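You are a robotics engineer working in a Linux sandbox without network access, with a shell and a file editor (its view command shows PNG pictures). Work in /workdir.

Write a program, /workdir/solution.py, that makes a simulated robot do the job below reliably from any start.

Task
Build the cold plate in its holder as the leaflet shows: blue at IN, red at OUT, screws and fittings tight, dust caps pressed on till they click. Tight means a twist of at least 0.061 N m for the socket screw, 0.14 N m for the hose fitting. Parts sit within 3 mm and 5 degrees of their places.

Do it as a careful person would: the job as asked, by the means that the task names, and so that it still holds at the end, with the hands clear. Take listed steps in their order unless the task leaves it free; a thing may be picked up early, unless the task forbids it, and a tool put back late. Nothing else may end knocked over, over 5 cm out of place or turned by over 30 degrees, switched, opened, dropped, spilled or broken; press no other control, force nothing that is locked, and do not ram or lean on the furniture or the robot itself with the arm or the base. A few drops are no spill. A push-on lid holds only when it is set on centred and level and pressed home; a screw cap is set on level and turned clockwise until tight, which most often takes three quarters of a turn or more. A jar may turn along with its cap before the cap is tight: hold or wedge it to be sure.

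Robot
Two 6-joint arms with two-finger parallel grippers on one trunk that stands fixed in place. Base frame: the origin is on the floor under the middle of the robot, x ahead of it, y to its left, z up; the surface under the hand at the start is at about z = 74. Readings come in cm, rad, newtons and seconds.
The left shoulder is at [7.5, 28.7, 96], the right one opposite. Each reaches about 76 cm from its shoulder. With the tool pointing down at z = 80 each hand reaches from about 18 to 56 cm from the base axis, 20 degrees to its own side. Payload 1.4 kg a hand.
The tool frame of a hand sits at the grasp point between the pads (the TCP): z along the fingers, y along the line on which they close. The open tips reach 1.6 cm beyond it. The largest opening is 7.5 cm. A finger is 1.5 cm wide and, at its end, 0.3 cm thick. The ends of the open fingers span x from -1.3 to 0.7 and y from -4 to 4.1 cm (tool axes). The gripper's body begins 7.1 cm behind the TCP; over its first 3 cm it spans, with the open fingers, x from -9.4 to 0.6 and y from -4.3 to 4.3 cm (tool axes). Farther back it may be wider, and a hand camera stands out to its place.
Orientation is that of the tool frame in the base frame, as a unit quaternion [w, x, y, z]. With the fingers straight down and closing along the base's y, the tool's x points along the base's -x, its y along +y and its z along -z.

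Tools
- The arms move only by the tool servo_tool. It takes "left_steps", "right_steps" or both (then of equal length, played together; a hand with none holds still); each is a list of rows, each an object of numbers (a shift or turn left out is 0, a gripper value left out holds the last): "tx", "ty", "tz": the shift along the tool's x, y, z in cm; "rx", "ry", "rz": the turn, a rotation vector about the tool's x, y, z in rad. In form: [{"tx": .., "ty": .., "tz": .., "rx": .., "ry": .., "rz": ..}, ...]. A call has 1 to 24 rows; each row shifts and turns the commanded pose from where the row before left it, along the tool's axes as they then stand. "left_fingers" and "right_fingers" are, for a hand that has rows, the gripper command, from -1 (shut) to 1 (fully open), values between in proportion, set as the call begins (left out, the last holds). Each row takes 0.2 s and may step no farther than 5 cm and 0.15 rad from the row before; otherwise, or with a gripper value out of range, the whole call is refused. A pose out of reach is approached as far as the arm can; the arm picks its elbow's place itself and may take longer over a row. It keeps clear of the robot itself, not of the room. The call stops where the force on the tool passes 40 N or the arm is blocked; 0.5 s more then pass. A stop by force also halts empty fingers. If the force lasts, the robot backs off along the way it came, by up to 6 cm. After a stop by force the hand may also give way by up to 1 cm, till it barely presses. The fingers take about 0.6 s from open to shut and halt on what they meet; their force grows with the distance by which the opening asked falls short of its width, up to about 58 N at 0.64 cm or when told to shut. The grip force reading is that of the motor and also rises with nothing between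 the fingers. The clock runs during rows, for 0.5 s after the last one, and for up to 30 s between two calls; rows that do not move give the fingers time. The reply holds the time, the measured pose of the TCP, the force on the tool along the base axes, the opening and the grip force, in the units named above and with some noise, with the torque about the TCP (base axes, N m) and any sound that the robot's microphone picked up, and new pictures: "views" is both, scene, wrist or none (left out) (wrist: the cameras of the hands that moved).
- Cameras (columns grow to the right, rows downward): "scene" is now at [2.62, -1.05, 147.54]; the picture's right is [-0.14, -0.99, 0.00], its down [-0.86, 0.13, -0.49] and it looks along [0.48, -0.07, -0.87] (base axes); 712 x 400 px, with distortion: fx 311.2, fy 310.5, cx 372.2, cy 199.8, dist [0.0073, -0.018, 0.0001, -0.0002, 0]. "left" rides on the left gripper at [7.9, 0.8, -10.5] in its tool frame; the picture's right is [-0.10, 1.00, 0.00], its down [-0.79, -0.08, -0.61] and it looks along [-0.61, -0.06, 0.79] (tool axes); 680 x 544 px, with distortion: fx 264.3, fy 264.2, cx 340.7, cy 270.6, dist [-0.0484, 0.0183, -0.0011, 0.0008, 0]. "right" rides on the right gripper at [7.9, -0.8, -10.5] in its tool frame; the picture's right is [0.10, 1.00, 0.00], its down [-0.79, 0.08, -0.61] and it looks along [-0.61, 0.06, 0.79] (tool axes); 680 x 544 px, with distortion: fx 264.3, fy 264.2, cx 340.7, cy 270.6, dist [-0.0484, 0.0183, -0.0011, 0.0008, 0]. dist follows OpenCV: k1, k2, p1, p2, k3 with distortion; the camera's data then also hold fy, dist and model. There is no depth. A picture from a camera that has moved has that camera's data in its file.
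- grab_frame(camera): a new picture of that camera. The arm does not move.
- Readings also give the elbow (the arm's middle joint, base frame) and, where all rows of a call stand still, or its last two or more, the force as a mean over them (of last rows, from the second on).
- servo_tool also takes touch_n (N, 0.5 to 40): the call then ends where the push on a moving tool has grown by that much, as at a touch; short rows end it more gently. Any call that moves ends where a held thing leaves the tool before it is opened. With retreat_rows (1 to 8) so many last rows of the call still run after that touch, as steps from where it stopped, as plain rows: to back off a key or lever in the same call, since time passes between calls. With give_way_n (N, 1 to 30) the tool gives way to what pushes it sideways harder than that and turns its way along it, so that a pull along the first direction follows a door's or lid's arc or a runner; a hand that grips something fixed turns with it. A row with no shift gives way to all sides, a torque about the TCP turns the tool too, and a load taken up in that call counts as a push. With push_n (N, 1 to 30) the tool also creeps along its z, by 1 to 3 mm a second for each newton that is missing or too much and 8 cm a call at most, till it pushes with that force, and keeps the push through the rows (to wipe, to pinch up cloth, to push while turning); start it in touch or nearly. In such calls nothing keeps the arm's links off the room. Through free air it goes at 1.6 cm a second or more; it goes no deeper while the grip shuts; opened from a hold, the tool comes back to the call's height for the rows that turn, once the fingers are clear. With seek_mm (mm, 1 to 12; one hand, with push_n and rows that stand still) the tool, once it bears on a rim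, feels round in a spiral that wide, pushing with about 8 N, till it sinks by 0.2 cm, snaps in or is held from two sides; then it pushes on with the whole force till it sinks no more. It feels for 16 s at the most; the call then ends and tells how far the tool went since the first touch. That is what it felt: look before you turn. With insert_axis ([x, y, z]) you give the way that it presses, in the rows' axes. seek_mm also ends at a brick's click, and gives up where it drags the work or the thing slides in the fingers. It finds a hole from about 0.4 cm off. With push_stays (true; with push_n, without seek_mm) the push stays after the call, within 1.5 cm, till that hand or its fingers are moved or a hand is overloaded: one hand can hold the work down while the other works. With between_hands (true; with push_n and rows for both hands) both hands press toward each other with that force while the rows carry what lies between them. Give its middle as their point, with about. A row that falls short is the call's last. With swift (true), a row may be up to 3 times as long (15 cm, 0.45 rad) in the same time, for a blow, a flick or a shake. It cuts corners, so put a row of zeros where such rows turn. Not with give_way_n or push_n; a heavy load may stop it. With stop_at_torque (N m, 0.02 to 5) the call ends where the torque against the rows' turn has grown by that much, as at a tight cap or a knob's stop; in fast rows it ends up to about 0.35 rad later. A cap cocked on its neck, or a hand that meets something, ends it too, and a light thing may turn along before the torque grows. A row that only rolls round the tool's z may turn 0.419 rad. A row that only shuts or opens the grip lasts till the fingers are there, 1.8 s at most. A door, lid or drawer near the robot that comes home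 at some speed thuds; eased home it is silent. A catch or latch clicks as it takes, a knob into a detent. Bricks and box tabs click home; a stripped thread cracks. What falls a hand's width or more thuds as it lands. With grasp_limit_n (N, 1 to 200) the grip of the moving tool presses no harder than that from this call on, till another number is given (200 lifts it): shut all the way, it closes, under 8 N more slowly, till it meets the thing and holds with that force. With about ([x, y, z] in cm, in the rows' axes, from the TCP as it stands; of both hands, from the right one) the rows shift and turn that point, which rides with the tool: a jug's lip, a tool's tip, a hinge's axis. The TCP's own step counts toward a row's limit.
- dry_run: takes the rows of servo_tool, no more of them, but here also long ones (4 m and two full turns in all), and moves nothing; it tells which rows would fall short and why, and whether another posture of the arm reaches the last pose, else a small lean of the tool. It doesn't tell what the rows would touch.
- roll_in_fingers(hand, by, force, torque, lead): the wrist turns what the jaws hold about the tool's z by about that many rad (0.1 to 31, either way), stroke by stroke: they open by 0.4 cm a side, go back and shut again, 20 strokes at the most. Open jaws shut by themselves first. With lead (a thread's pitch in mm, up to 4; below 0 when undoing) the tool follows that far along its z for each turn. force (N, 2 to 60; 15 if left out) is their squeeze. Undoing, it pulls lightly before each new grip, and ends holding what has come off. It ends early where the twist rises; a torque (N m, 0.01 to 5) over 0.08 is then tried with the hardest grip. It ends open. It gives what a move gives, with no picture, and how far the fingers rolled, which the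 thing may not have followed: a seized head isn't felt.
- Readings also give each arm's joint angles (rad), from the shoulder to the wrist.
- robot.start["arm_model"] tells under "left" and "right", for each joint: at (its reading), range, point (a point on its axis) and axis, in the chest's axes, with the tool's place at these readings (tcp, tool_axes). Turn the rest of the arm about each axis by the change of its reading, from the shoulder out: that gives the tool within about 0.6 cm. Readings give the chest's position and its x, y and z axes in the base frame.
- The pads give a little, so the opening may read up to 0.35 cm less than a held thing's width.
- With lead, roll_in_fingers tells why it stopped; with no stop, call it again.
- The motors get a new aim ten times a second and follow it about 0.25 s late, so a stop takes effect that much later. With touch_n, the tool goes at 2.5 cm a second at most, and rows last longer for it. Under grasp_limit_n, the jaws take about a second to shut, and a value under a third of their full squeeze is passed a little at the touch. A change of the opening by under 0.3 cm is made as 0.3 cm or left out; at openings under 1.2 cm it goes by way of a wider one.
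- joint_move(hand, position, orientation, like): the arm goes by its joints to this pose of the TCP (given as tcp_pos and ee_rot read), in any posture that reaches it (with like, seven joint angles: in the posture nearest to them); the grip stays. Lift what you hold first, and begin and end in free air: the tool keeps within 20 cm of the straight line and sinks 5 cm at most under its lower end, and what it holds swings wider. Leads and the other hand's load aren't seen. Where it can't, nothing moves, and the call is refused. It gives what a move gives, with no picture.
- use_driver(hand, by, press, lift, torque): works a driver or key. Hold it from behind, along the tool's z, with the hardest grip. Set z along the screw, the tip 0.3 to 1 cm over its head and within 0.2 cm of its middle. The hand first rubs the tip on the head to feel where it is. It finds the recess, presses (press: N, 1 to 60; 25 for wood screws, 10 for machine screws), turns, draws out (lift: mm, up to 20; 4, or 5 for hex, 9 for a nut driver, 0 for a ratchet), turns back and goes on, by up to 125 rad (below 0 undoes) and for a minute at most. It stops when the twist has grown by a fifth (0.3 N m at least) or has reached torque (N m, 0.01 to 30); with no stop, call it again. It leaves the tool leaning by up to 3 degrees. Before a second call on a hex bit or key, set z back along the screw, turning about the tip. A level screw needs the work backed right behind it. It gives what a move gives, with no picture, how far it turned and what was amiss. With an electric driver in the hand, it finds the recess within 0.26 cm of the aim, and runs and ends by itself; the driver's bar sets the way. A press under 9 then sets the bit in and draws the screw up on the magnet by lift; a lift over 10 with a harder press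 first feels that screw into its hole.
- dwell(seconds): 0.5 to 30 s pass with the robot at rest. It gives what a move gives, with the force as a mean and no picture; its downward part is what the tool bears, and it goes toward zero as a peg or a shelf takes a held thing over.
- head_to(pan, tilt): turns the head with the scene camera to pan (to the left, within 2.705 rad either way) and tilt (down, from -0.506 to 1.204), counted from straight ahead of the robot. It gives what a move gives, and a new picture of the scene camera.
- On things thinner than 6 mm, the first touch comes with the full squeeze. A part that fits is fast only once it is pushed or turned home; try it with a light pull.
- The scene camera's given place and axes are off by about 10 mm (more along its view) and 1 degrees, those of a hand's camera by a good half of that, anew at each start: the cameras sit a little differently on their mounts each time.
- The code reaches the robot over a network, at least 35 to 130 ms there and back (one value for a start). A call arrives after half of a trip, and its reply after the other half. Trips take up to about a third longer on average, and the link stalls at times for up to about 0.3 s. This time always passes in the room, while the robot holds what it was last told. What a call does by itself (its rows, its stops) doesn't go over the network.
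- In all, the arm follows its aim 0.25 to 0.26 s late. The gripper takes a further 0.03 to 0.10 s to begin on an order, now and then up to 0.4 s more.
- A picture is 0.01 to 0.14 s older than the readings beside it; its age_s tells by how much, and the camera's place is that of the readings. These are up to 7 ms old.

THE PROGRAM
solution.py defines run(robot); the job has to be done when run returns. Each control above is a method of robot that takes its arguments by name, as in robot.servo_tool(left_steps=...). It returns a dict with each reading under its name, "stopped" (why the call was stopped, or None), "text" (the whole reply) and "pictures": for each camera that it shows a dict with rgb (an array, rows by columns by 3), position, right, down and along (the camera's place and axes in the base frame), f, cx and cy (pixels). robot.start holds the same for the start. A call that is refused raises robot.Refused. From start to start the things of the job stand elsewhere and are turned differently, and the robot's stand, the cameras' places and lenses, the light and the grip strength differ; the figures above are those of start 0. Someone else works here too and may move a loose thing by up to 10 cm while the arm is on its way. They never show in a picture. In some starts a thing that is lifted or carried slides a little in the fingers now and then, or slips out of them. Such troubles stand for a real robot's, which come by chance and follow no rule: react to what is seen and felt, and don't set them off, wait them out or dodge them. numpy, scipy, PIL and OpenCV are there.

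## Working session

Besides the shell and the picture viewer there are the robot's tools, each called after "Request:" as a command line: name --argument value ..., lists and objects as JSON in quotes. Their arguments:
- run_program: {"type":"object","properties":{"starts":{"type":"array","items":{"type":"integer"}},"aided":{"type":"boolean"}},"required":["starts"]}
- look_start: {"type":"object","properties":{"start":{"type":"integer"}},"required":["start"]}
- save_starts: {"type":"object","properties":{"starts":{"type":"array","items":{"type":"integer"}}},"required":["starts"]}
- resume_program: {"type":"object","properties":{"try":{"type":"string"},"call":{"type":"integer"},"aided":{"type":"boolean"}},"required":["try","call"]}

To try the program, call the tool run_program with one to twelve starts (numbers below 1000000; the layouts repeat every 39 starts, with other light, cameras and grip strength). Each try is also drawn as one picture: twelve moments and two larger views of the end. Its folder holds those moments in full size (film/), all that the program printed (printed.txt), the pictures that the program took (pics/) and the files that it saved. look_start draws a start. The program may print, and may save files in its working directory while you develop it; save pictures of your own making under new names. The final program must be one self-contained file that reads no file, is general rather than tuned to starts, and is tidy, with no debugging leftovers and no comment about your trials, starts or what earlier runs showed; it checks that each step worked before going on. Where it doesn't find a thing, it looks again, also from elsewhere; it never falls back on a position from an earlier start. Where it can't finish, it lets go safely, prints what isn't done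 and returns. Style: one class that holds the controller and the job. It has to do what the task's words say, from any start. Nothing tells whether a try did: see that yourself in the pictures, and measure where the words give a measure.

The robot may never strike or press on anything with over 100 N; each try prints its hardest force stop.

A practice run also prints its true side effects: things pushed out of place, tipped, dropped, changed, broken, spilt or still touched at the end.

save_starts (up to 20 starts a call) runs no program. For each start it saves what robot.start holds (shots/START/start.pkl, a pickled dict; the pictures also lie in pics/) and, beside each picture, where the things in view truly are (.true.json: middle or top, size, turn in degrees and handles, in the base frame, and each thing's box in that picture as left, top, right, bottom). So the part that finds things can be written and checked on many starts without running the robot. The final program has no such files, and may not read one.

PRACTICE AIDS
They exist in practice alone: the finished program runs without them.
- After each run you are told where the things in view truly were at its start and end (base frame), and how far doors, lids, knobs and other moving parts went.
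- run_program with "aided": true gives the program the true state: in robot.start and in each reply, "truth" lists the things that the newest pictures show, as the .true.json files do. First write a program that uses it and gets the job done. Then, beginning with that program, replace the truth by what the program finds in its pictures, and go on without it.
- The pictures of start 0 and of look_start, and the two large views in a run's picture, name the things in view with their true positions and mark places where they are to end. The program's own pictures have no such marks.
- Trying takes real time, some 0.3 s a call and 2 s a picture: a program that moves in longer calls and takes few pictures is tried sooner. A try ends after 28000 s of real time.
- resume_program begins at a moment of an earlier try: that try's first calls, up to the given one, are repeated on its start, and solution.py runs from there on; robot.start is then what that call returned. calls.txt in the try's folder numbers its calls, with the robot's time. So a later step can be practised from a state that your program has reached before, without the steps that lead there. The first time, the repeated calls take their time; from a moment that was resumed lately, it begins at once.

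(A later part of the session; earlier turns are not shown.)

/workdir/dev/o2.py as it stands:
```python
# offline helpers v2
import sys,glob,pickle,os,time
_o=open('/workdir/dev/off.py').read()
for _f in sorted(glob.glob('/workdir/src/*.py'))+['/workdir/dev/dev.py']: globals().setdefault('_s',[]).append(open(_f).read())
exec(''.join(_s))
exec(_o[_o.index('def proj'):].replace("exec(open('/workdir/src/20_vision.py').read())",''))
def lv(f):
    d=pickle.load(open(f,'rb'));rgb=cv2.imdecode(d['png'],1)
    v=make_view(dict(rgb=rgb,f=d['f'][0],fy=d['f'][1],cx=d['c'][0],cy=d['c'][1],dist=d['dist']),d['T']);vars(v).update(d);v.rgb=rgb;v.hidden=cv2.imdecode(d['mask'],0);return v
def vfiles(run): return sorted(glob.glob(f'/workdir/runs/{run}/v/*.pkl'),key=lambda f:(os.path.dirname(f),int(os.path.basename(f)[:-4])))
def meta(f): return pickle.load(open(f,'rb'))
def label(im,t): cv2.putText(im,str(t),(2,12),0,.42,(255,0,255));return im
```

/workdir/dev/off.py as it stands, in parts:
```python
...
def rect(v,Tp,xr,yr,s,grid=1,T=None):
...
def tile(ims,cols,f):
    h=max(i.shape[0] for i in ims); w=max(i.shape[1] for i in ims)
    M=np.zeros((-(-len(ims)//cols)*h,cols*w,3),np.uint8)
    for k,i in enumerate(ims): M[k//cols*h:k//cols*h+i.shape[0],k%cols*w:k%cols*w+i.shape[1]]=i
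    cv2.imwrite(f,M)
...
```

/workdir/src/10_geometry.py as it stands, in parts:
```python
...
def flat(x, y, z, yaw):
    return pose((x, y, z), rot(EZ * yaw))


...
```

Request:
run_program --starts '[41,42,45,49,54,55,59,62,64,68,75,72]' --aided true

```text
start 41: the program ran to its end; ended at 68 s after 54 calls; force stops 0; side effects: none; picture: runs/038_start41/film.png
truly, at the start (base frame, cm): copper base plate middle [42.0, 26.3, 74.9], turned 132.0 degrees; skived fin insert middle [31.1, 7.6, 74.6], turned 50.0 degrees; skived fin insert middle [45.7, -19.4, 74.6], turned -176.0 degrees; fibre gasket middle [31.5, 26.0, 75.8], turned -90.0 degrees; manifold block middle [31.0, 42.3, 74.8], turned 34.0 degrees; socket screw middle [34.1, 0.0, 74.3], turned 169.0 degrees; socket screw middle [25.6, 9.3, 74.3], turned 48.0 degrees; socket screw middle [27.5, 1.8, 74.3], turned -169.0 degrees; socket screw middle [41.4, -17.5, 74.3], turned -174.0 degrees; hose fitting middle [38.5, -7.6, 76.3], turned -90.0 degrees; dust cap middle [61.4, 10.2, 74.7], turned 97.0 degrees; hose fitting middle [42.3, -9.4, 75.1], turned 132.0 degrees; dust cap middle [50.2, -9.7, 74.7], turned -48.0 degrees; hex driver middle [40.1, -24.1, 80.9], turned -90.0 degrees; cold plate leaflet middle [64.3, 35.9, 87.3], turned -84.0 degrees
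truly, at the end (base frame, cm): copper base plate middle [42.0, 26.3, 74.9], turned 132.0 degrees; skived fin insert middle [31.1, 7.6, 74.6], turned 50.0 degrees; skived fin insert middle [45.7, -19.4, 74.6], turned -176.0 degrees; fibre gasket middle [31.5, 26.0, 75.8], turned -90.0 degrees; manifold block middle [31.0, 42.3, 74.8], turned 34.0 degrees; socket screw middle [34.1, 0.0, 74.3], turned 169.0 degrees; socket screw middle [25.6, 9.3, 74.3], turned 48.0 degrees; socket screw middle [27.5, 1.8, 74.3], turned -169.0 degrees; socket screw middle [41.4, -17.5, 74.3], turned -174.0 degrees; hose fitting middle [38.5, -7.6, 76.3], turned -90.0 degrees; dust cap middle [61.4, 10.2, 74.7], turned 97.0 degrees; hose fitting middle [42.3, -9.4, 75.1], turned 132.0 degrees; dust cap middle [50.2, -9.7, 74.7], turned -48.0 degrees; hex driver middle [40.1, -24.1, 80.9], turned -90.0 degrees

start 42: the program ran to its end; ended at 63 s after 52 calls; force stops 0; side effects: none; picture: runs/038_start42/film.png
truly, at the start (base frame, cm): copper base plate middle [38.7, 14.1, 74.9], turned -55.0 degrees; skived fin insert middle [28.0, 6.3, 74.6], turned 164.0 degrees; skived fin insert middle [42.4, -15.9, 74.6], turned 111.0 degrees; fibre gasket middle [26.5, 16.0, 75.8], turned -90.0 degrees; manifold block middle [29.0, 31.5, 74.8], turned 53.0 degrees; socket screw middle [21.3, -4.8, 74.3], turned -173.0 degrees; socket screw middle [29.7, -28.6, 74.3], turned 148.0 degrees; socket screw middle [28.3, -21.7, 74.3], turned -95.0 degrees; socket screw middle [26.1, -27.1, 74.6], turned -75.0 degrees; hose fitting middle [26.5, -2.7, 75.1], turned 154.0 degrees; dust cap middle [49.5, 3.8, 74.7], turned 71.0 degrees; hose fitting middle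 [45.7, -23.9, 75.1], turned -72.0 degrees; dust cap middle [38.3, -25.7, 75.0], turned -106.0 degrees; hex driver middle [35.1, -34.1, 80.9], turned -90.0 degrees; fansink leaflet middle [60.6, -25.0, 87.3], turned 90.0 degrees; cold plate leaflet middle [58.6, 28.9, 87.3], turned -98.0 degrees
truly, at the end (base frame, cm): copper base plate middle [38.7, 14.1, 74.9], turned -55.0 degrees; skived fin insert middle [28.0, 6.3, 74.6], turned 164.0 degrees; skived fin insert middle [42.4, -15.9, 74.6], turned 111.0 degrees; fibre gasket middle [26.5, 16.0, 75.8], turned -90.0 degrees; manifold block middle [29.0, 31.5, 74.8], turned 53.0 degrees; socket screw middle [29.7, -28.6, 74.3], turned 148.0 degrees; socket screw middle [28.3, -21.7, 74.3], turned -95.0 degrees; hose fitting middle [26.5, -2.7, 75.1], turned 154.0 degrees; dust cap middle [49.5, 3.8, 74.7], turned 71.0 degrees; hose fitting middle [45.7, -23.9, 75.1], turned -72.0 degrees; dust cap middle [38.3, -25.7, 75.0], turned -106.0 degrees; hex driver middle [35.1, -34.1, 80.9], turned -90.0 degrees; cold plate leaflet middle [58.6, 28.9, 87.3], turned -98.0 degrees

start 45: the program ran to its end; ended at 66 s after 54 calls; force stops 0; side effects: none; picture: runs/038_start45/film.png
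truly, at the start (base frame, cm): copper base plate middle [40.4, 11.4, 74.9], turned -82.0 degrees; skived fin insert middle [26.4, -8.8, 74.6], turned 80.0 degrees; skived fin insert middle [20.6, 13.3, 74.6], turned 123.0 degrees; fibre gasket middle [26.5, 11.0, 75.8], turned -90.0 degrees; manifold block middle [39.1, 32.1, 74.8], turned -156.0 degrees; socket screw middle [28.6, -15.1, 74.3], turned -65.0 degrees; socket screw middle [19.4, -9.5, 74.3], turned 151.0 degrees; socket screw middle [19.0, -20.4, 74.3], turned -118.0 degrees; socket screw middle [23.0, -24.8, 74.3], turned 112.0 degrees; hose fitting middle [30.6, -17.2, 75.5], turned 69.0 degrees; dust cap middle [43.0, -24.6, 74.7], turned -123.0 degrees; hose fitting middle [36.9, -32.4, 75.1], turned -117.0 degrees; dust cap middle [29.9, -34.2, 74.7], turned 100.0 degrees; hex driver middle [35.1, -39.1, 80.9], turned -90.0 degrees; fansink leaflet middle [60.6, -30.0, 87.3], turned 90.0 degrees; cold plate leaflet middle [64.9, 19.4, 87.3], turned -93.0 degrees
truly, at the end (base frame, cm): copper base plate middle [40.4, 11.4, 74.9], turned -82.0 degrees; skived fin insert middle [26.4, -8.8, 74.6], turned 80.0 degrees; skived fin insert middle [20.6, 13.3, 74.6], turned 123.0 degrees; fibre gasket middle [26.5, 11.0, 75.8], turned -90.0 degrees; manifold block middle [39.1, 32.1, 74.8], turned -156.0 degrees; socket screw middle [28.6, -15.1, 74.3], turned -65.0 degrees; hose fitting middle [30.6, -17.2, 75.5], turned 69.0 degrees; dust cap middle [43.0, -24.6, 74.7], turned -123.0 degrees; hose fitting middle [36.9, -32.4, 75.1], turned -117.0 degrees; dust cap middle [29.9, -34.2, 74.7], turned 100.0 degrees; hex driver middle [35.1, -39.1, 80.9], turned -90.0 degrees

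start 49: the program ran to its end; ended at 66 s after 54 calls; force stops 0; side effects: none; picture: runs/038_start49/film.png
truly, at the start (base frame, cm): copper base plate middle [51.3, 24.8, 74.9], turned -86.0 degrees; skived fin insert middle [35.7, 21.1, 74.6], turned -29.0 degrees; skived fin insert middle [63.4, 10.3, 74.6], turned -150.0 degrees; fibre gasket middle [41.5, 21.0, 75.8], turned -90.0 degrees; manifold block middle [60.2, 25.9, 74.8], turned 88.0 degrees; socket screw middle [38.1, 2.0, 74.3], turned -111.0 degrees; socket screw middle [44.6, 1.9, 74.3], turned 40.0 degrees; socket screw middle [43.1, -16.2, 74.3], turned -124.0 degrees; socket screw middle [44.2, -6.1, 74.3], turned -140.0 degrees; hose fitting middle [54.5, 4.6, 75.9], turned -65.0 degrees; dust cap middle [59.8, -14.0, 74.7], turned -9.0 degrees; hose fitting middle [56.4, -24.5, 75.1], turned -122.0 degrees; dust cap middle [52.8, -13.5, 74.7], turned -69.0 degrees; hex driver middle [50.1, -29.1, 80.9], turned -90.0 degrees; cold plate leaflet middle [79.8, 28.5, 87.3], turned -85.0 degrees
truly, at the end (base frame, cm): copper base plate middle [51.3, 24.8, 74.9], turned -86.0 degrees; skived fin insert middle [35.7, 21.1, 74.6], turned -29.0 degrees; skived fin insert middle [63.4, 10.3, 74.6], turned -150.0 degrees; fibre gasket middle [41.5, 21.0, 75.8], turned -90.0 degrees; manifold block middle [60.2, 25.9, 74.8], turned 88.0 degrees; socket screw middle [38.1, 2.0, 74.3], turned -111.0 degrees; socket screw middle [43.1, -16.2, 74.3], turned -124.0 degrees; socket screw middle [44.2, -6.1, 74.3], turned -140.0 degrees; hose fitting middle [54.5, 4.6, 75.9], turned -65.0 degrees; dust cap middle [59.8, -14.0, 74.7], turned -9.0 degrees; hose fitting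 middle [56.4, -24.5, 75.1], turned -122.0 degrees; dust cap middle [52.8, -13.5, 74.7], turned -69.0 degrees; hex driver middle [50.1, -29.1, 80.9], turned -90.0 degrees

start 54: the program ran to its end; ended at 67 s after 54 calls; force stops 0; side effects: none; picture: runs/038_start54/film.png
truly, at the start (base frame, cm): copper base plate middle [47.6, 17.3, 74.9], turned 119.0 degrees; skived fin insert middle [59.2, 0.6, 74.6], turned 179.0 degrees; skived fin insert middle [35.0, -3.9, 74.6], turned 115.0 degrees; fibre gasket middle [36.5, 16.0, 75.8], turned -90.0 degrees; manifold block middle [57.5, 33.4, 74.8], turned 82.0 degrees; socket screw middle [38.2, -19.6, 74.3], turned 106.0 degrees; socket screw middle [31.7, -27.3, 74.3], turned -89.0 degrees; socket screw middle [37.4, -22.8, 74.3], turned 133.0 degrees; socket screw middle [31.7, -38.7, 74.3], turned -81.0 degrees; hose fitting middle [32.3, -10.3, 75.1], turned -71.0 degrees; dust cap middle [52.5, -16.5, 74.7], turned 68.0 degrees; hose fitting middle [39.9, -33.5, 75.1], turned -116.0 degrees; dust cap middle [57.2, -20.5, 74.7], turned -56.0 degrees; hex driver middle [45.1, -34.1, 80.9], turned -90.0 degrees
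truly, at the end (base frame, cm): copper base plate middle [47.6, 17.3, 74.9], turned 119.0 degrees; skived fin insert middle [59.2, 0.6, 74.6], turned 179.0 degrees; skived fin insert middle [35.0, -3.9, 74.6], turned 115.0 degrees; fibre gasket middle [36.5, 16.0, 75.8], turned -90.0 degrees; manifold block middle [57.5, 33.4, 74.8], turned 82.0 degrees; socket screw middle [38.2, -19.6, 74.3], turned 106.0 degrees; socket screw middle [31.7, -27.3, 74.3], turned -89.0 degrees; socket screw middle [31.7, -38.7, 74.3], turned -81.0 degrees; hose fitting middle [32.3, -10.3, 75.1], turned -71.0 degrees; dust cap middle [52.5, -16.5, 74.7], turned 68.0 degrees; hose fitting middle [39.9, -33.5, 75.1], turned -116.0 degrees; dust cap middle [57.2, -20.5, 74.7], turned -56.0 degrees; hex driver middle [45.1, -34.1, 80.9], turned -90.0 degrees

start 55: the program ran to its end; ended at 62 s after 54 calls; force stops 0; side effects: none; picture: runs/038_start55/film.png
truly, at the start (base frame, cm): copper base plate middle [54.1, 26.1, 74.9], turned -93.0 degrees; skived fin insert middle [43.6, 4.8, 74.6], turned 10.0 degrees; skived fin insert middle [35.3, 5.1, 74.6], turned -48.0 degrees; fibre gasket middle [41.5, 26.0, 75.8], turned -90.0 degrees; manifold block middle [51.4, 42.6, 74.8], turned -11.0 degrees; socket screw middle [45.1, -1.8, 74.3], turned 159.0 degrees; socket screw middle [35.1, -8.9, 74.3], turned 156.0 degrees; socket screw middle [42.8, -11.0, 74.3], turned 174.0 degrees; socket screw middle [35.6, -24.0, 74.3], turned 165.0 degrees; hose fitting middle [37.7, -0.3, 75.1], turned -166.0 degrees; dust cap middle [61.9, -3.8, 74.7], turned 178.0 degrees; hose fitting middle [61.4, -8.1, 75.1], turned -16.0 degrees; dust cap middle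 [60.5, -20.5, 74.7], turned -48.0 degrees; hex driver middle [50.1, -24.1, 80.9], turned -90.0 degrees
truly, at the end (base frame, cm): copper base plate middle [54.1, 26.1, 74.9], turned -93.0 degrees; skived fin insert middle [43.6, 4.8, 74.6], turned 10.0 degrees; skived fin insert middle [35.3, 5.1, 74.6], turned -48.0 degrees; fibre gasket middle [41.5, 26.0, 75.8], turned -90.0 degrees; manifold block middle [51.4, 42.6, 74.8], turned -11.0 degrees; socket screw middle [35.1, -8.9, 74.3], turned 156.0 degrees; socket screw middle [35.6, -24.0, 74.3], turned 165.0 degrees; hose fitting middle [37.7, -0.3, 75.1], turned -166.0 degrees; dust cap middle [61.9, -3.8, 74.7], turned 178.0 degrees; hose fitting middle [61.4, -8.1, 75.1], turned -16.0 degrees; dust cap middle [60.5, -20.5, 74.7], turned -48.0 degrees; hex driver middle [50.1, -24.1, 80.9], turned -90.0 degrees

start 59: the program ran to its end; ended at 61 s after 54 calls; force stops 0; side effects: none; picture: runs/038_start59/film.png
truly, at the start (base frame, cm): copper base plate middle [47.3, 27.0, 74.9], turned -1.0 degrees; skived fin insert middle [47.0, 56.7, 74.6], turned 61.0 degrees; skived fin insert middle [46.1, -13.2, 74.6], turned 65.0 degrees; fibre gasket middle [31.5, 31.0, 75.8], turned -90.0 degrees; manifold block middle [47.7, 43.7, 74.8], turned 126.0 degrees; socket screw middle [32.8, 12.1, 74.3], turned 137.0 degrees; socket screw middle [24.8, -10.9, 74.3], turned 147.0 degrees; socket screw middle [33.2, -6.2, 74.3], turned -136.0 degrees; socket screw middle [24.0, -2.1, 74.3], turned -109.0 degrees; hose fitting middle [40.9, -0.8, 75.4], turned 13.0 degrees; dust cap middle [46.7, 0.8, 74.7], turned -35.0 degrees; hose fitting middle [32.3, -14.8, 75.1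], turned 10.0 degrees; dust cap middle [47.5, -3.2, 74.7], turned -27.0 degrees; hex driver middle [40.1, -19.1, 80.9], turned -90.0 degrees; cold plate leaflet middle [71.6, 35.0, 87.3], turned -94.0 degrees
truly, at the end (base frame, cm): copper base plate middle [47.3, 27.0, 74.9], turned -1.0 degrees; skived fin insert middle [47.0, 56.7, 74.6], turned 61.0 degrees; skived fin insert middle [46.1, -13.2, 74.6], turned 65.0 degrees; fibre gasket middle [31.5, 31.0, 75.8], turned -90.0 degrees; manifold block middle [47.7, 43.7, 74.8], turned 126.0 degrees; socket screw middle [32.8, 12.1, 74.3], turned 137.0 degrees; socket screw middle [24.8, -10.9, 74.3], turned 147.0 degrees; socket screw middle [33.2, -6.2, 74.3], turned -136.0 degrees; socket screw middle [24.0, -2.1, 74.3], turned -109.0 degrees; hose fitting middle [40.9, -0.8, 75.4], turned 13.0 degrees; dust cap middle [46.7, 0.8, 74.7], turned -35.0 degrees; hose fitting middle [32.3, -14.8, 75.1], turned 10.0 degrees; dust cap middle [47.5, -3.2, 74.7], turned -27.0 degrees; hex driver middle [40.1, -19.1, 80.9], turned -90.0 degrees

start 62: the program ran to its end; ended at 66 s after 54 calls; force stops 0; side effects: none; picture: runs/038_start62/film.png
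truly, at the start (base frame, cm): copper base plate middle [48.1, 27.2, 74.9], turned -56.0 degrees; skived fin insert middle [32.6, 40.0, 74.6], turned -29.0 degrees; skived fin insert middle [51.4, -11.5, 74.6], turned -134.0 degrees; fibre gasket middle [36.5, 26.0, 75.8], turned -90.0 degrees; manifold block middle [44.3, 48.9, 74.8], turned 106.0 degrees; socket screw middle [34.4, 1.8, 74.3], turned 151.0 degrees; socket screw middle [32.6, -5.9, 74.3], turned -155.0 degrees; socket screw middle [40.6, -27.6, 74.3], turned -139.0 degrees; socket screw middle [51.1, -21.7, 74.3], turned 171.0 degrees; hose fitting middle [45.1, -3.3, 75.0], turned 101.0 degrees; dust cap middle [56.9, -4.1, 74.7], turned 176.0 degrees; hose fitting middle [34.5, -20.7, 75.0], turned -49.0 degrees; dust cap middle [50.9, -16.9, 74.7], turned 42.0 degrees; hex driver middle [45.1, -24.1, 80.9], turned -90.0 degrees; cold plate leaflet middle [71.3, 30.4, 87.3], turned -88.0 degrees; fansink leaflet middle [70.6, -15.0, 87.3], turned 90.0 degrees
truly, at the end (base frame, cm): copper base plate middle [48.1, 27.2, 74.9], turned -56.0 degrees; skived fin insert middle [32.6, 40.0, 74.6], turned -29.0 degrees; skived fin insert middle [51.4, -11.5, 74.6], turned -134.0 degrees; fibre gasket middle [36.5, 26.0, 75.8], turned -90.0 degrees; manifold block middle [44.3, 48.9, 74.8], turned 106.0 degrees; socket screw middle [32.6, -5.9, 74.3], turned -155.0 degrees; socket screw middle [40.6, -27.6, 74.3], turned -139.0 degrees; hose fitting middle [45.1, -3.3, 75.0], turned 101.0 degrees; dust cap middle [56.9, -4.1, 74.7], turned 176.0 degrees; hose fitting middle [34.5, -20.7, 75.0], turned -49.0 degrees; dust cap middle [50.9, -16.9, 74.7], turned 42.0 degrees; hex driver middle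 [45.1, -24.1, 80.9], turned -90.0 degrees

start 64: the program ran to its end; ended at 63 s after 54 calls; force stops 0; side effects: none; picture: runs/038_start64/film.png
truly, at the start (base frame, cm): copper base plate middle [57.7, 15.3, 74.9], turned -137.0 degrees; skived fin insert middle [44.5, 31.1, 74.6], turned 90.0 degrees; skived fin insert middle [39.3, 2.2, 74.6], turned 87.0 degrees; fibre gasket middle [41.5, 16.0, 75.8], turned -90.0 degrees; manifold block middle [59.3, 29.1, 74.8], turned -96.0 degrees; socket screw middle [35.1, -23.0, 74.3], turned -123.0 degrees; socket screw middle [45.6, -11.6, 74.3], turned 143.0 degrees; socket screw middle [38.6, -31.2, 74.3], turned 54.0 degrees; socket screw middle [46.9, -34.0, 74.3], turned 117.0 degrees; hose fitting middle [51.9, -17.6, 75.1], turned 62.0 degrees; dust cap middle [62.0, -18.5, 74.7], turned -58.0 degrees; hose fitting middle [56.0, -29.7, 75.1], turned 43.0 degrees; dust cap middle [60.7, -12.9, 75.0], turned -103.0 degrees; hex driver middle [50.1, -34.1, 80.9], turned -90.0 degrees; fansink leaflet middle [75.6, -25.0, 87.3], turned 90.0 degrees
truly, at the end (base frame, cm): copper base plate middle [57.7, 15.3, 74.9], turned -137.0 degrees; skived fin insert middle [44.5, 31.1, 74.6], turned 90.0 degrees; skived fin insert middle [39.3, 2.2, 74.6], turned 87.0 degrees; fibre gasket middle [41.5, 16.0, 75.8], turned -90.0 degrees; manifold block middle [59.3, 29.1, 74.8], turned -96.0 degrees; socket screw middle [35.1, -23.0, 74.3], turned -123.0 degrees; socket screw middle [45.6, -11.6, 74.3], turned 143.0 degrees; socket screw middle [38.6, -31.2, 74.3], turned 54.0 degrees; socket screw middle [46.9, -34.0, 74.3], turned 117.0 degrees; hose fitting middle [51.9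, -17.6, 75.1], turned 62.0 degrees; dust cap middle [62.0, -18.5, 74.7], turned -58.0 degrees; hose fitting middle [56.0, -29.7, 75.1], turned 43.0 degrees; dust cap middle [60.7, -12.9, 75.0], turned -103.0 degrees; hex driver middle [50.1, -34.1, 80.9], turned -90.0 degrees

start 68: the program ran to its end; ended at 66 s after 54 calls; force stops 0; side effects: none; picture: runs/038_start68/film.png
truly, at the start (base frame, cm): copper base plate middle [40.3, 16.2, 74.9], turned 87.0 degrees; skived fin insert middle [49.6, 16.9, 74.6], turned -6.0 degrees; skived fin insert middle [31.0, 3.9, 74.6], turned 131.0 degrees; fibre gasket middle [31.5, 16.0, 75.8], turned -90.0 degrees; manifold block middle [43.9, 30.4, 74.8], turned -122.0 degrees; socket screw middle [29.7, -2.5, 74.3], turned 66.0 degrees; socket screw middle [29.1, -12.8, 74.6], turned 133.0 degrees; socket screw middle [30.5, -21.5, 75.7], turned -90.0 degrees; socket screw middle [44.8, -31.0, 74.3], turned -135.0 degrees; hose fitting middle [44.8, -7.9, 75.9], turned -48.0 degrees; dust cap middle [47.6, -24.2, 74.7], turned 47.0 degrees; hose fitting middle [48.8, -12.4, 75.1], turned -176.0 degrees; dust cap middle [45.2, -18.0, 74.7], turned -82.0 degrees; hex driver middle [40.1, -34.1, 80.9], turned -90.0 degrees; fansink leaflet middle [65.6, -25.0, 87.3], turned 90.0 degrees; cold plate leaflet middle [68.7, 24.4, 87.3], turned -97.0 degrees
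truly, at the end (base frame, cm): copper base plate middle [40.3, 16.2, 74.9], turned 87.0 degrees; skived fin insert middle [49.6, 16.9, 74.6], turned -6.0 degrees; skived fin insert middle [31.0, 3.9, 74.6], turned 131.0 degrees; fibre gasket middle [31.5, 16.0, 75.8], turned -90.0 degrees; manifold block middle [43.9, 30.4, 74.8], turned -122.0 degrees; socket screw middle [29.7, -2.5, 74.3], turned 66.0 degrees; socket screw middle [29.1, -12.8, 74.6], turned 133.0 degrees; socket screw middle [44.8, -31.0, 74.3], turned -135.0 degrees; hose fitting middle [44.8, -7.9, 75.9], turned -48.0 degrees; dust cap middle [47.6, -24.2, 74.7], turned 47.0 degrees; hose fitting middle [48.8, -12.4, 75.1], turned -176.0 degrees; dust cap middle [45.2, -18.0, 74.7], turned -82.0 degrees; hex driver middle [40.1, -34.1, 80.9], turned -90.0 degrees

start 75: the program ran to its end; ended at 63 s after 52 calls; force stops 0; side effects: none; picture: runs/038_start75/film.png
truly, at the start (base frame, cm): copper base plate middle [59.2, 35.4, 74.9], turned 66.0 degrees; skived fin insert middle [45.3, 17.4, 74.6], turned 138.0 degrees; skived fin insert middle [66.0, 5.5, 74.6], turned -21.0 degrees; fibre gasket middle [46.5, 31.0, 75.8], turned -90.0 degrees; manifold block middle [48.8, 54.5, 74.8], turned 171.0 degrees; socket screw middle [45.8, 10.7, 74.3], turned -145.0 degrees; socket screw middle [40.1, 14.0, 74.3], turned 131.0 degrees; socket screw middle [45.5, -6.5, 75.7], turned -90.0 degrees; socket screw middle [49.2, -7.4, 74.3], turned 168.0 degrees; hose fitting middle [51.9, 15.3, 75.1], turned 118.0 degrees; dust cap middle [61.0, 1.2, 74.7], turned 177.0 degrees; hose fitting middle [52.6, 2.0, 75.1], turned 56.0 degrees; dust cap middle [66.8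, -1.8, 74.7], turned -11.0 degrees; hex driver middle [55.1, -19.1, 80.9], turned -90.0 degrees
truly, at the end (base frame, cm): copper base plate middle [59.2, 35.4, 74.9], turned 66.0 degrees; skived fin insert middle [45.3, 17.4, 74.6], turned 138.0 degrees; skived fin insert middle [66.0, 5.5, 74.6], turned -21.0 degrees; fibre gasket middle [46.5, 31.0, 75.8], turned -90.0 degrees; manifold block middle [48.8, 54.5, 74.8], turned 171.0 degrees; hose fitting middle [51.9, 15.3, 75.1], turned 118.0 degrees; dust cap middle [61.0, 1.2, 74.7], turned 177.0 degrees; hose fitting middle [52.6, 2.0, 75.1], turned 56.0 degrees; dust cap middle [66.8, -1.8, 74.7], turned -11.0 degrees

start 72: the program ran to its end; ended at 66 s after 52 calls; force stops 0; side effects: none; picture: runs/038_start72/film.png
truly, at the start (base frame, cm): copper base plate middle [56.2, 11.0, 74.9], turned 50.0 degrees; skived fin insert middle [61.3, -10.5, 74.6], turned 176.0 degrees; skived fin insert middle [39.6, -13.1, 74.6], turned -44.0 degrees; fibre gasket middle [41.5, 11.0, 75.8], turned -90.0 degrees; manifold block middle [49.1, 28.1, 74.8], turned -148.0 degrees; socket screw middle [45.7, -17.6, 74.3], turned -86.0 degrees; socket screw middle [34.0, -14.8, 74.3], turned 78.0 degrees; socket screw middle [35.9, -25.6, 74.3], turned 43.0 degrees; socket screw middle [54.7, -27.5, 74.3], turned 114.0 degrees; hose fitting middle [55.3, -20.8, 75.1], turned 76.0 degrees; dust cap middle [62.2, -18.7, 74.7], turned 146.0 degrees; hose fitting middle [53.3, -34.0, 75.1], turned 141.0 degrees; dust cap middle [60.1, -32.6, 74.7], turned -90.0 degrees; hex driver middle [50.1, -39.1, 80.9], turned -90.0 degrees
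truly, at the end (base frame, cm): copper base plate middle [56.2, 11.0, 74.9], turned 50.0 degrees; skived fin insert middle [61.3, -10.5, 74.6], turned 176.0 degrees; skived fin insert middle [39.6, -13.1, 74.6], turned -44.0 degrees; fibre gasket middle [41.5, 11.0, 75.8], turned -90.0 degrees; manifold block middle [49.1, 28.1, 74.8], turned -148.0 degrees; socket screw middle [45.7, -17.6, 74.3], turned -86.0 degrees; socket screw middle [34.0, -14.8, 74.3], turned 78.0 degrees; socket screw middle [35.9, -25.6, 74.3], turned 43.0 degrees; socket screw middle [54.7, -27.5, 74.3], turned 114.0 degrees; hose fitting middle [55.3, -20.8, 75.1], turned 76.0 degrees; dust cap middle [62.2, -18.7, 74.7], turned 146.0 degrees; hose fitting middle [53.3, -34.0, 75.1], turned 141.0 degrees; dust cap middle [60.1, -32.6, 74.7], turned -90.0 degrees; hex driver middle [50.1, -39.1, 80.9], turned -90.0 degrees
```

```bash
cd /workdir && for d in runs/038_*; do echo $d $(tail -1 $d/time.txt | cut -c1-30) learn $(grep -c learn $d/o.txt) surv $(grep -c SURVEY $d/o.txt); grep -E "Error|STOPPED|none" $d/o.txt | cut -c1-200; sed -n 2p $d/o.txt | sed 's/array//g; s/  */ /g' | cut -c1-200; done
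```

```text
runs/038_start41 54 69 67.5 CHECKPOINT learn 18 surv 8
[4] []
runs/038_start42 52 62 63.4 CHECKPOINT learn 18 surv 7
[49] none -12 32
[4] [('cold', ([20.1, 30.9, 13.3]), [42.0, 19.3, 26.5], -98.0)]
runs/038_start45 54 63 66.5 CHECKPOINT learn 18 surv 8
[4] []
runs/038_start49 54 66 65.8 CHECKPOINT learn 18 surv 8
[4] []
runs/038_start54 54 67 67.0 CHECKPOINT learn 18 surv 8
[4] []
runs/038_start55 54 63 62.0 CHECKPOINT learn 18 surv 8
[4] []
runs/038_start59 54 64 61.4 CHECKPOINT learn 18 surv 8
[4] []
runs/038_start62 54 67 65.8 CHECKPOINT learn 18 surv 8
[4] []
runs/038_start64 54 59 62.5 CHECKPOINT learn 18 surv 8
[4] []
runs/038_start68 54 64 66.0 CHECKPOINT learn 18 surv 8
[4] []
runs/038_start72 52 62 65.8 CHECKPOINT learn 18 surv 7
[51] none 6 32
[4] []
runs/038_start75 52 62 63.2 CHECKPOINT learn 18 surv 7
[45] none 6 10
[4] []
```

```bash
cd /workdir && cat > /tmp/r4.py <<'EOF'
exec(open('/workdir/dev/o2.py').read())
ims=[]
for d in sorted(glob.glob('/workdir/runs/038_*')):
    v=lv(d+'/v/3.pkl');ims.append(label(v.rgb[:320,90:620,::-1].copy(),d[-2:]))
tile(ims,3,'/tmp/a.png')
EOF
python /tmp/r4.py
```

```text
(no output)
```

View /tmp/a.png

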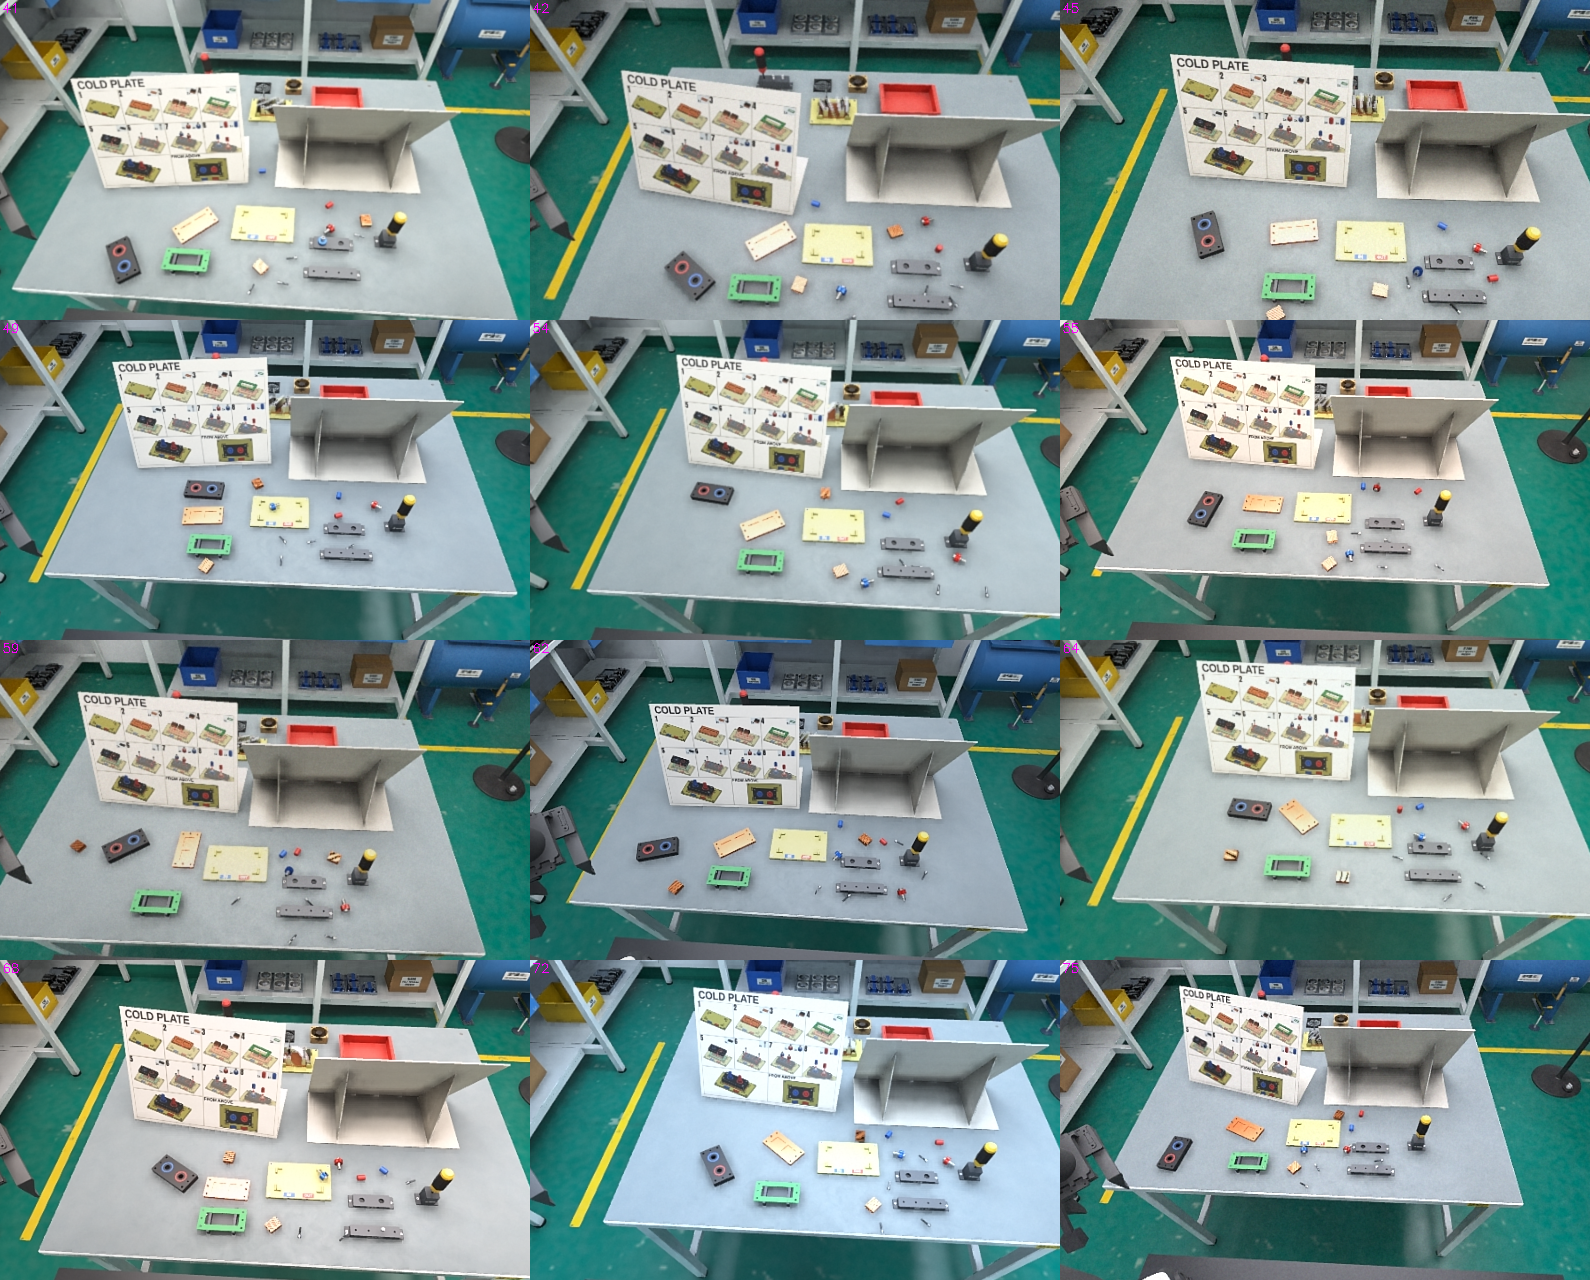

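```bash
cd /workdir && cat >> dev/o2.py <<'EOF'
def survey_files(d): return [f"{d}/v/{l.split(']')[0][1:]}.pkl" for l in open(d+'/o.txt') if 'SURVEY' in l]
EOF
cat > /tmp/r4.py <<'EOF'
exec(open('/workdir/dev/o2.py').read())
ims=[]
d='/workdir/runs/038_start45'
for f in survey_files(d):
    v=lv(f);H=[T for k,T in v.things if k=='holder'][0]
    v.rgb=np.where(v.hidden[...,None]>0,v.rgb//3+np.uint8([60,0,60]),v.rgb)
    ims.append(label(rect(v,H@flat(0,0,.3,-np.pi/2),(-48,42),(22,-24),8,0),v.n))
tile(ims,2,'/tmp/a.png')
EOF
python /tmp/r4.py
```

```text
(no output)
```

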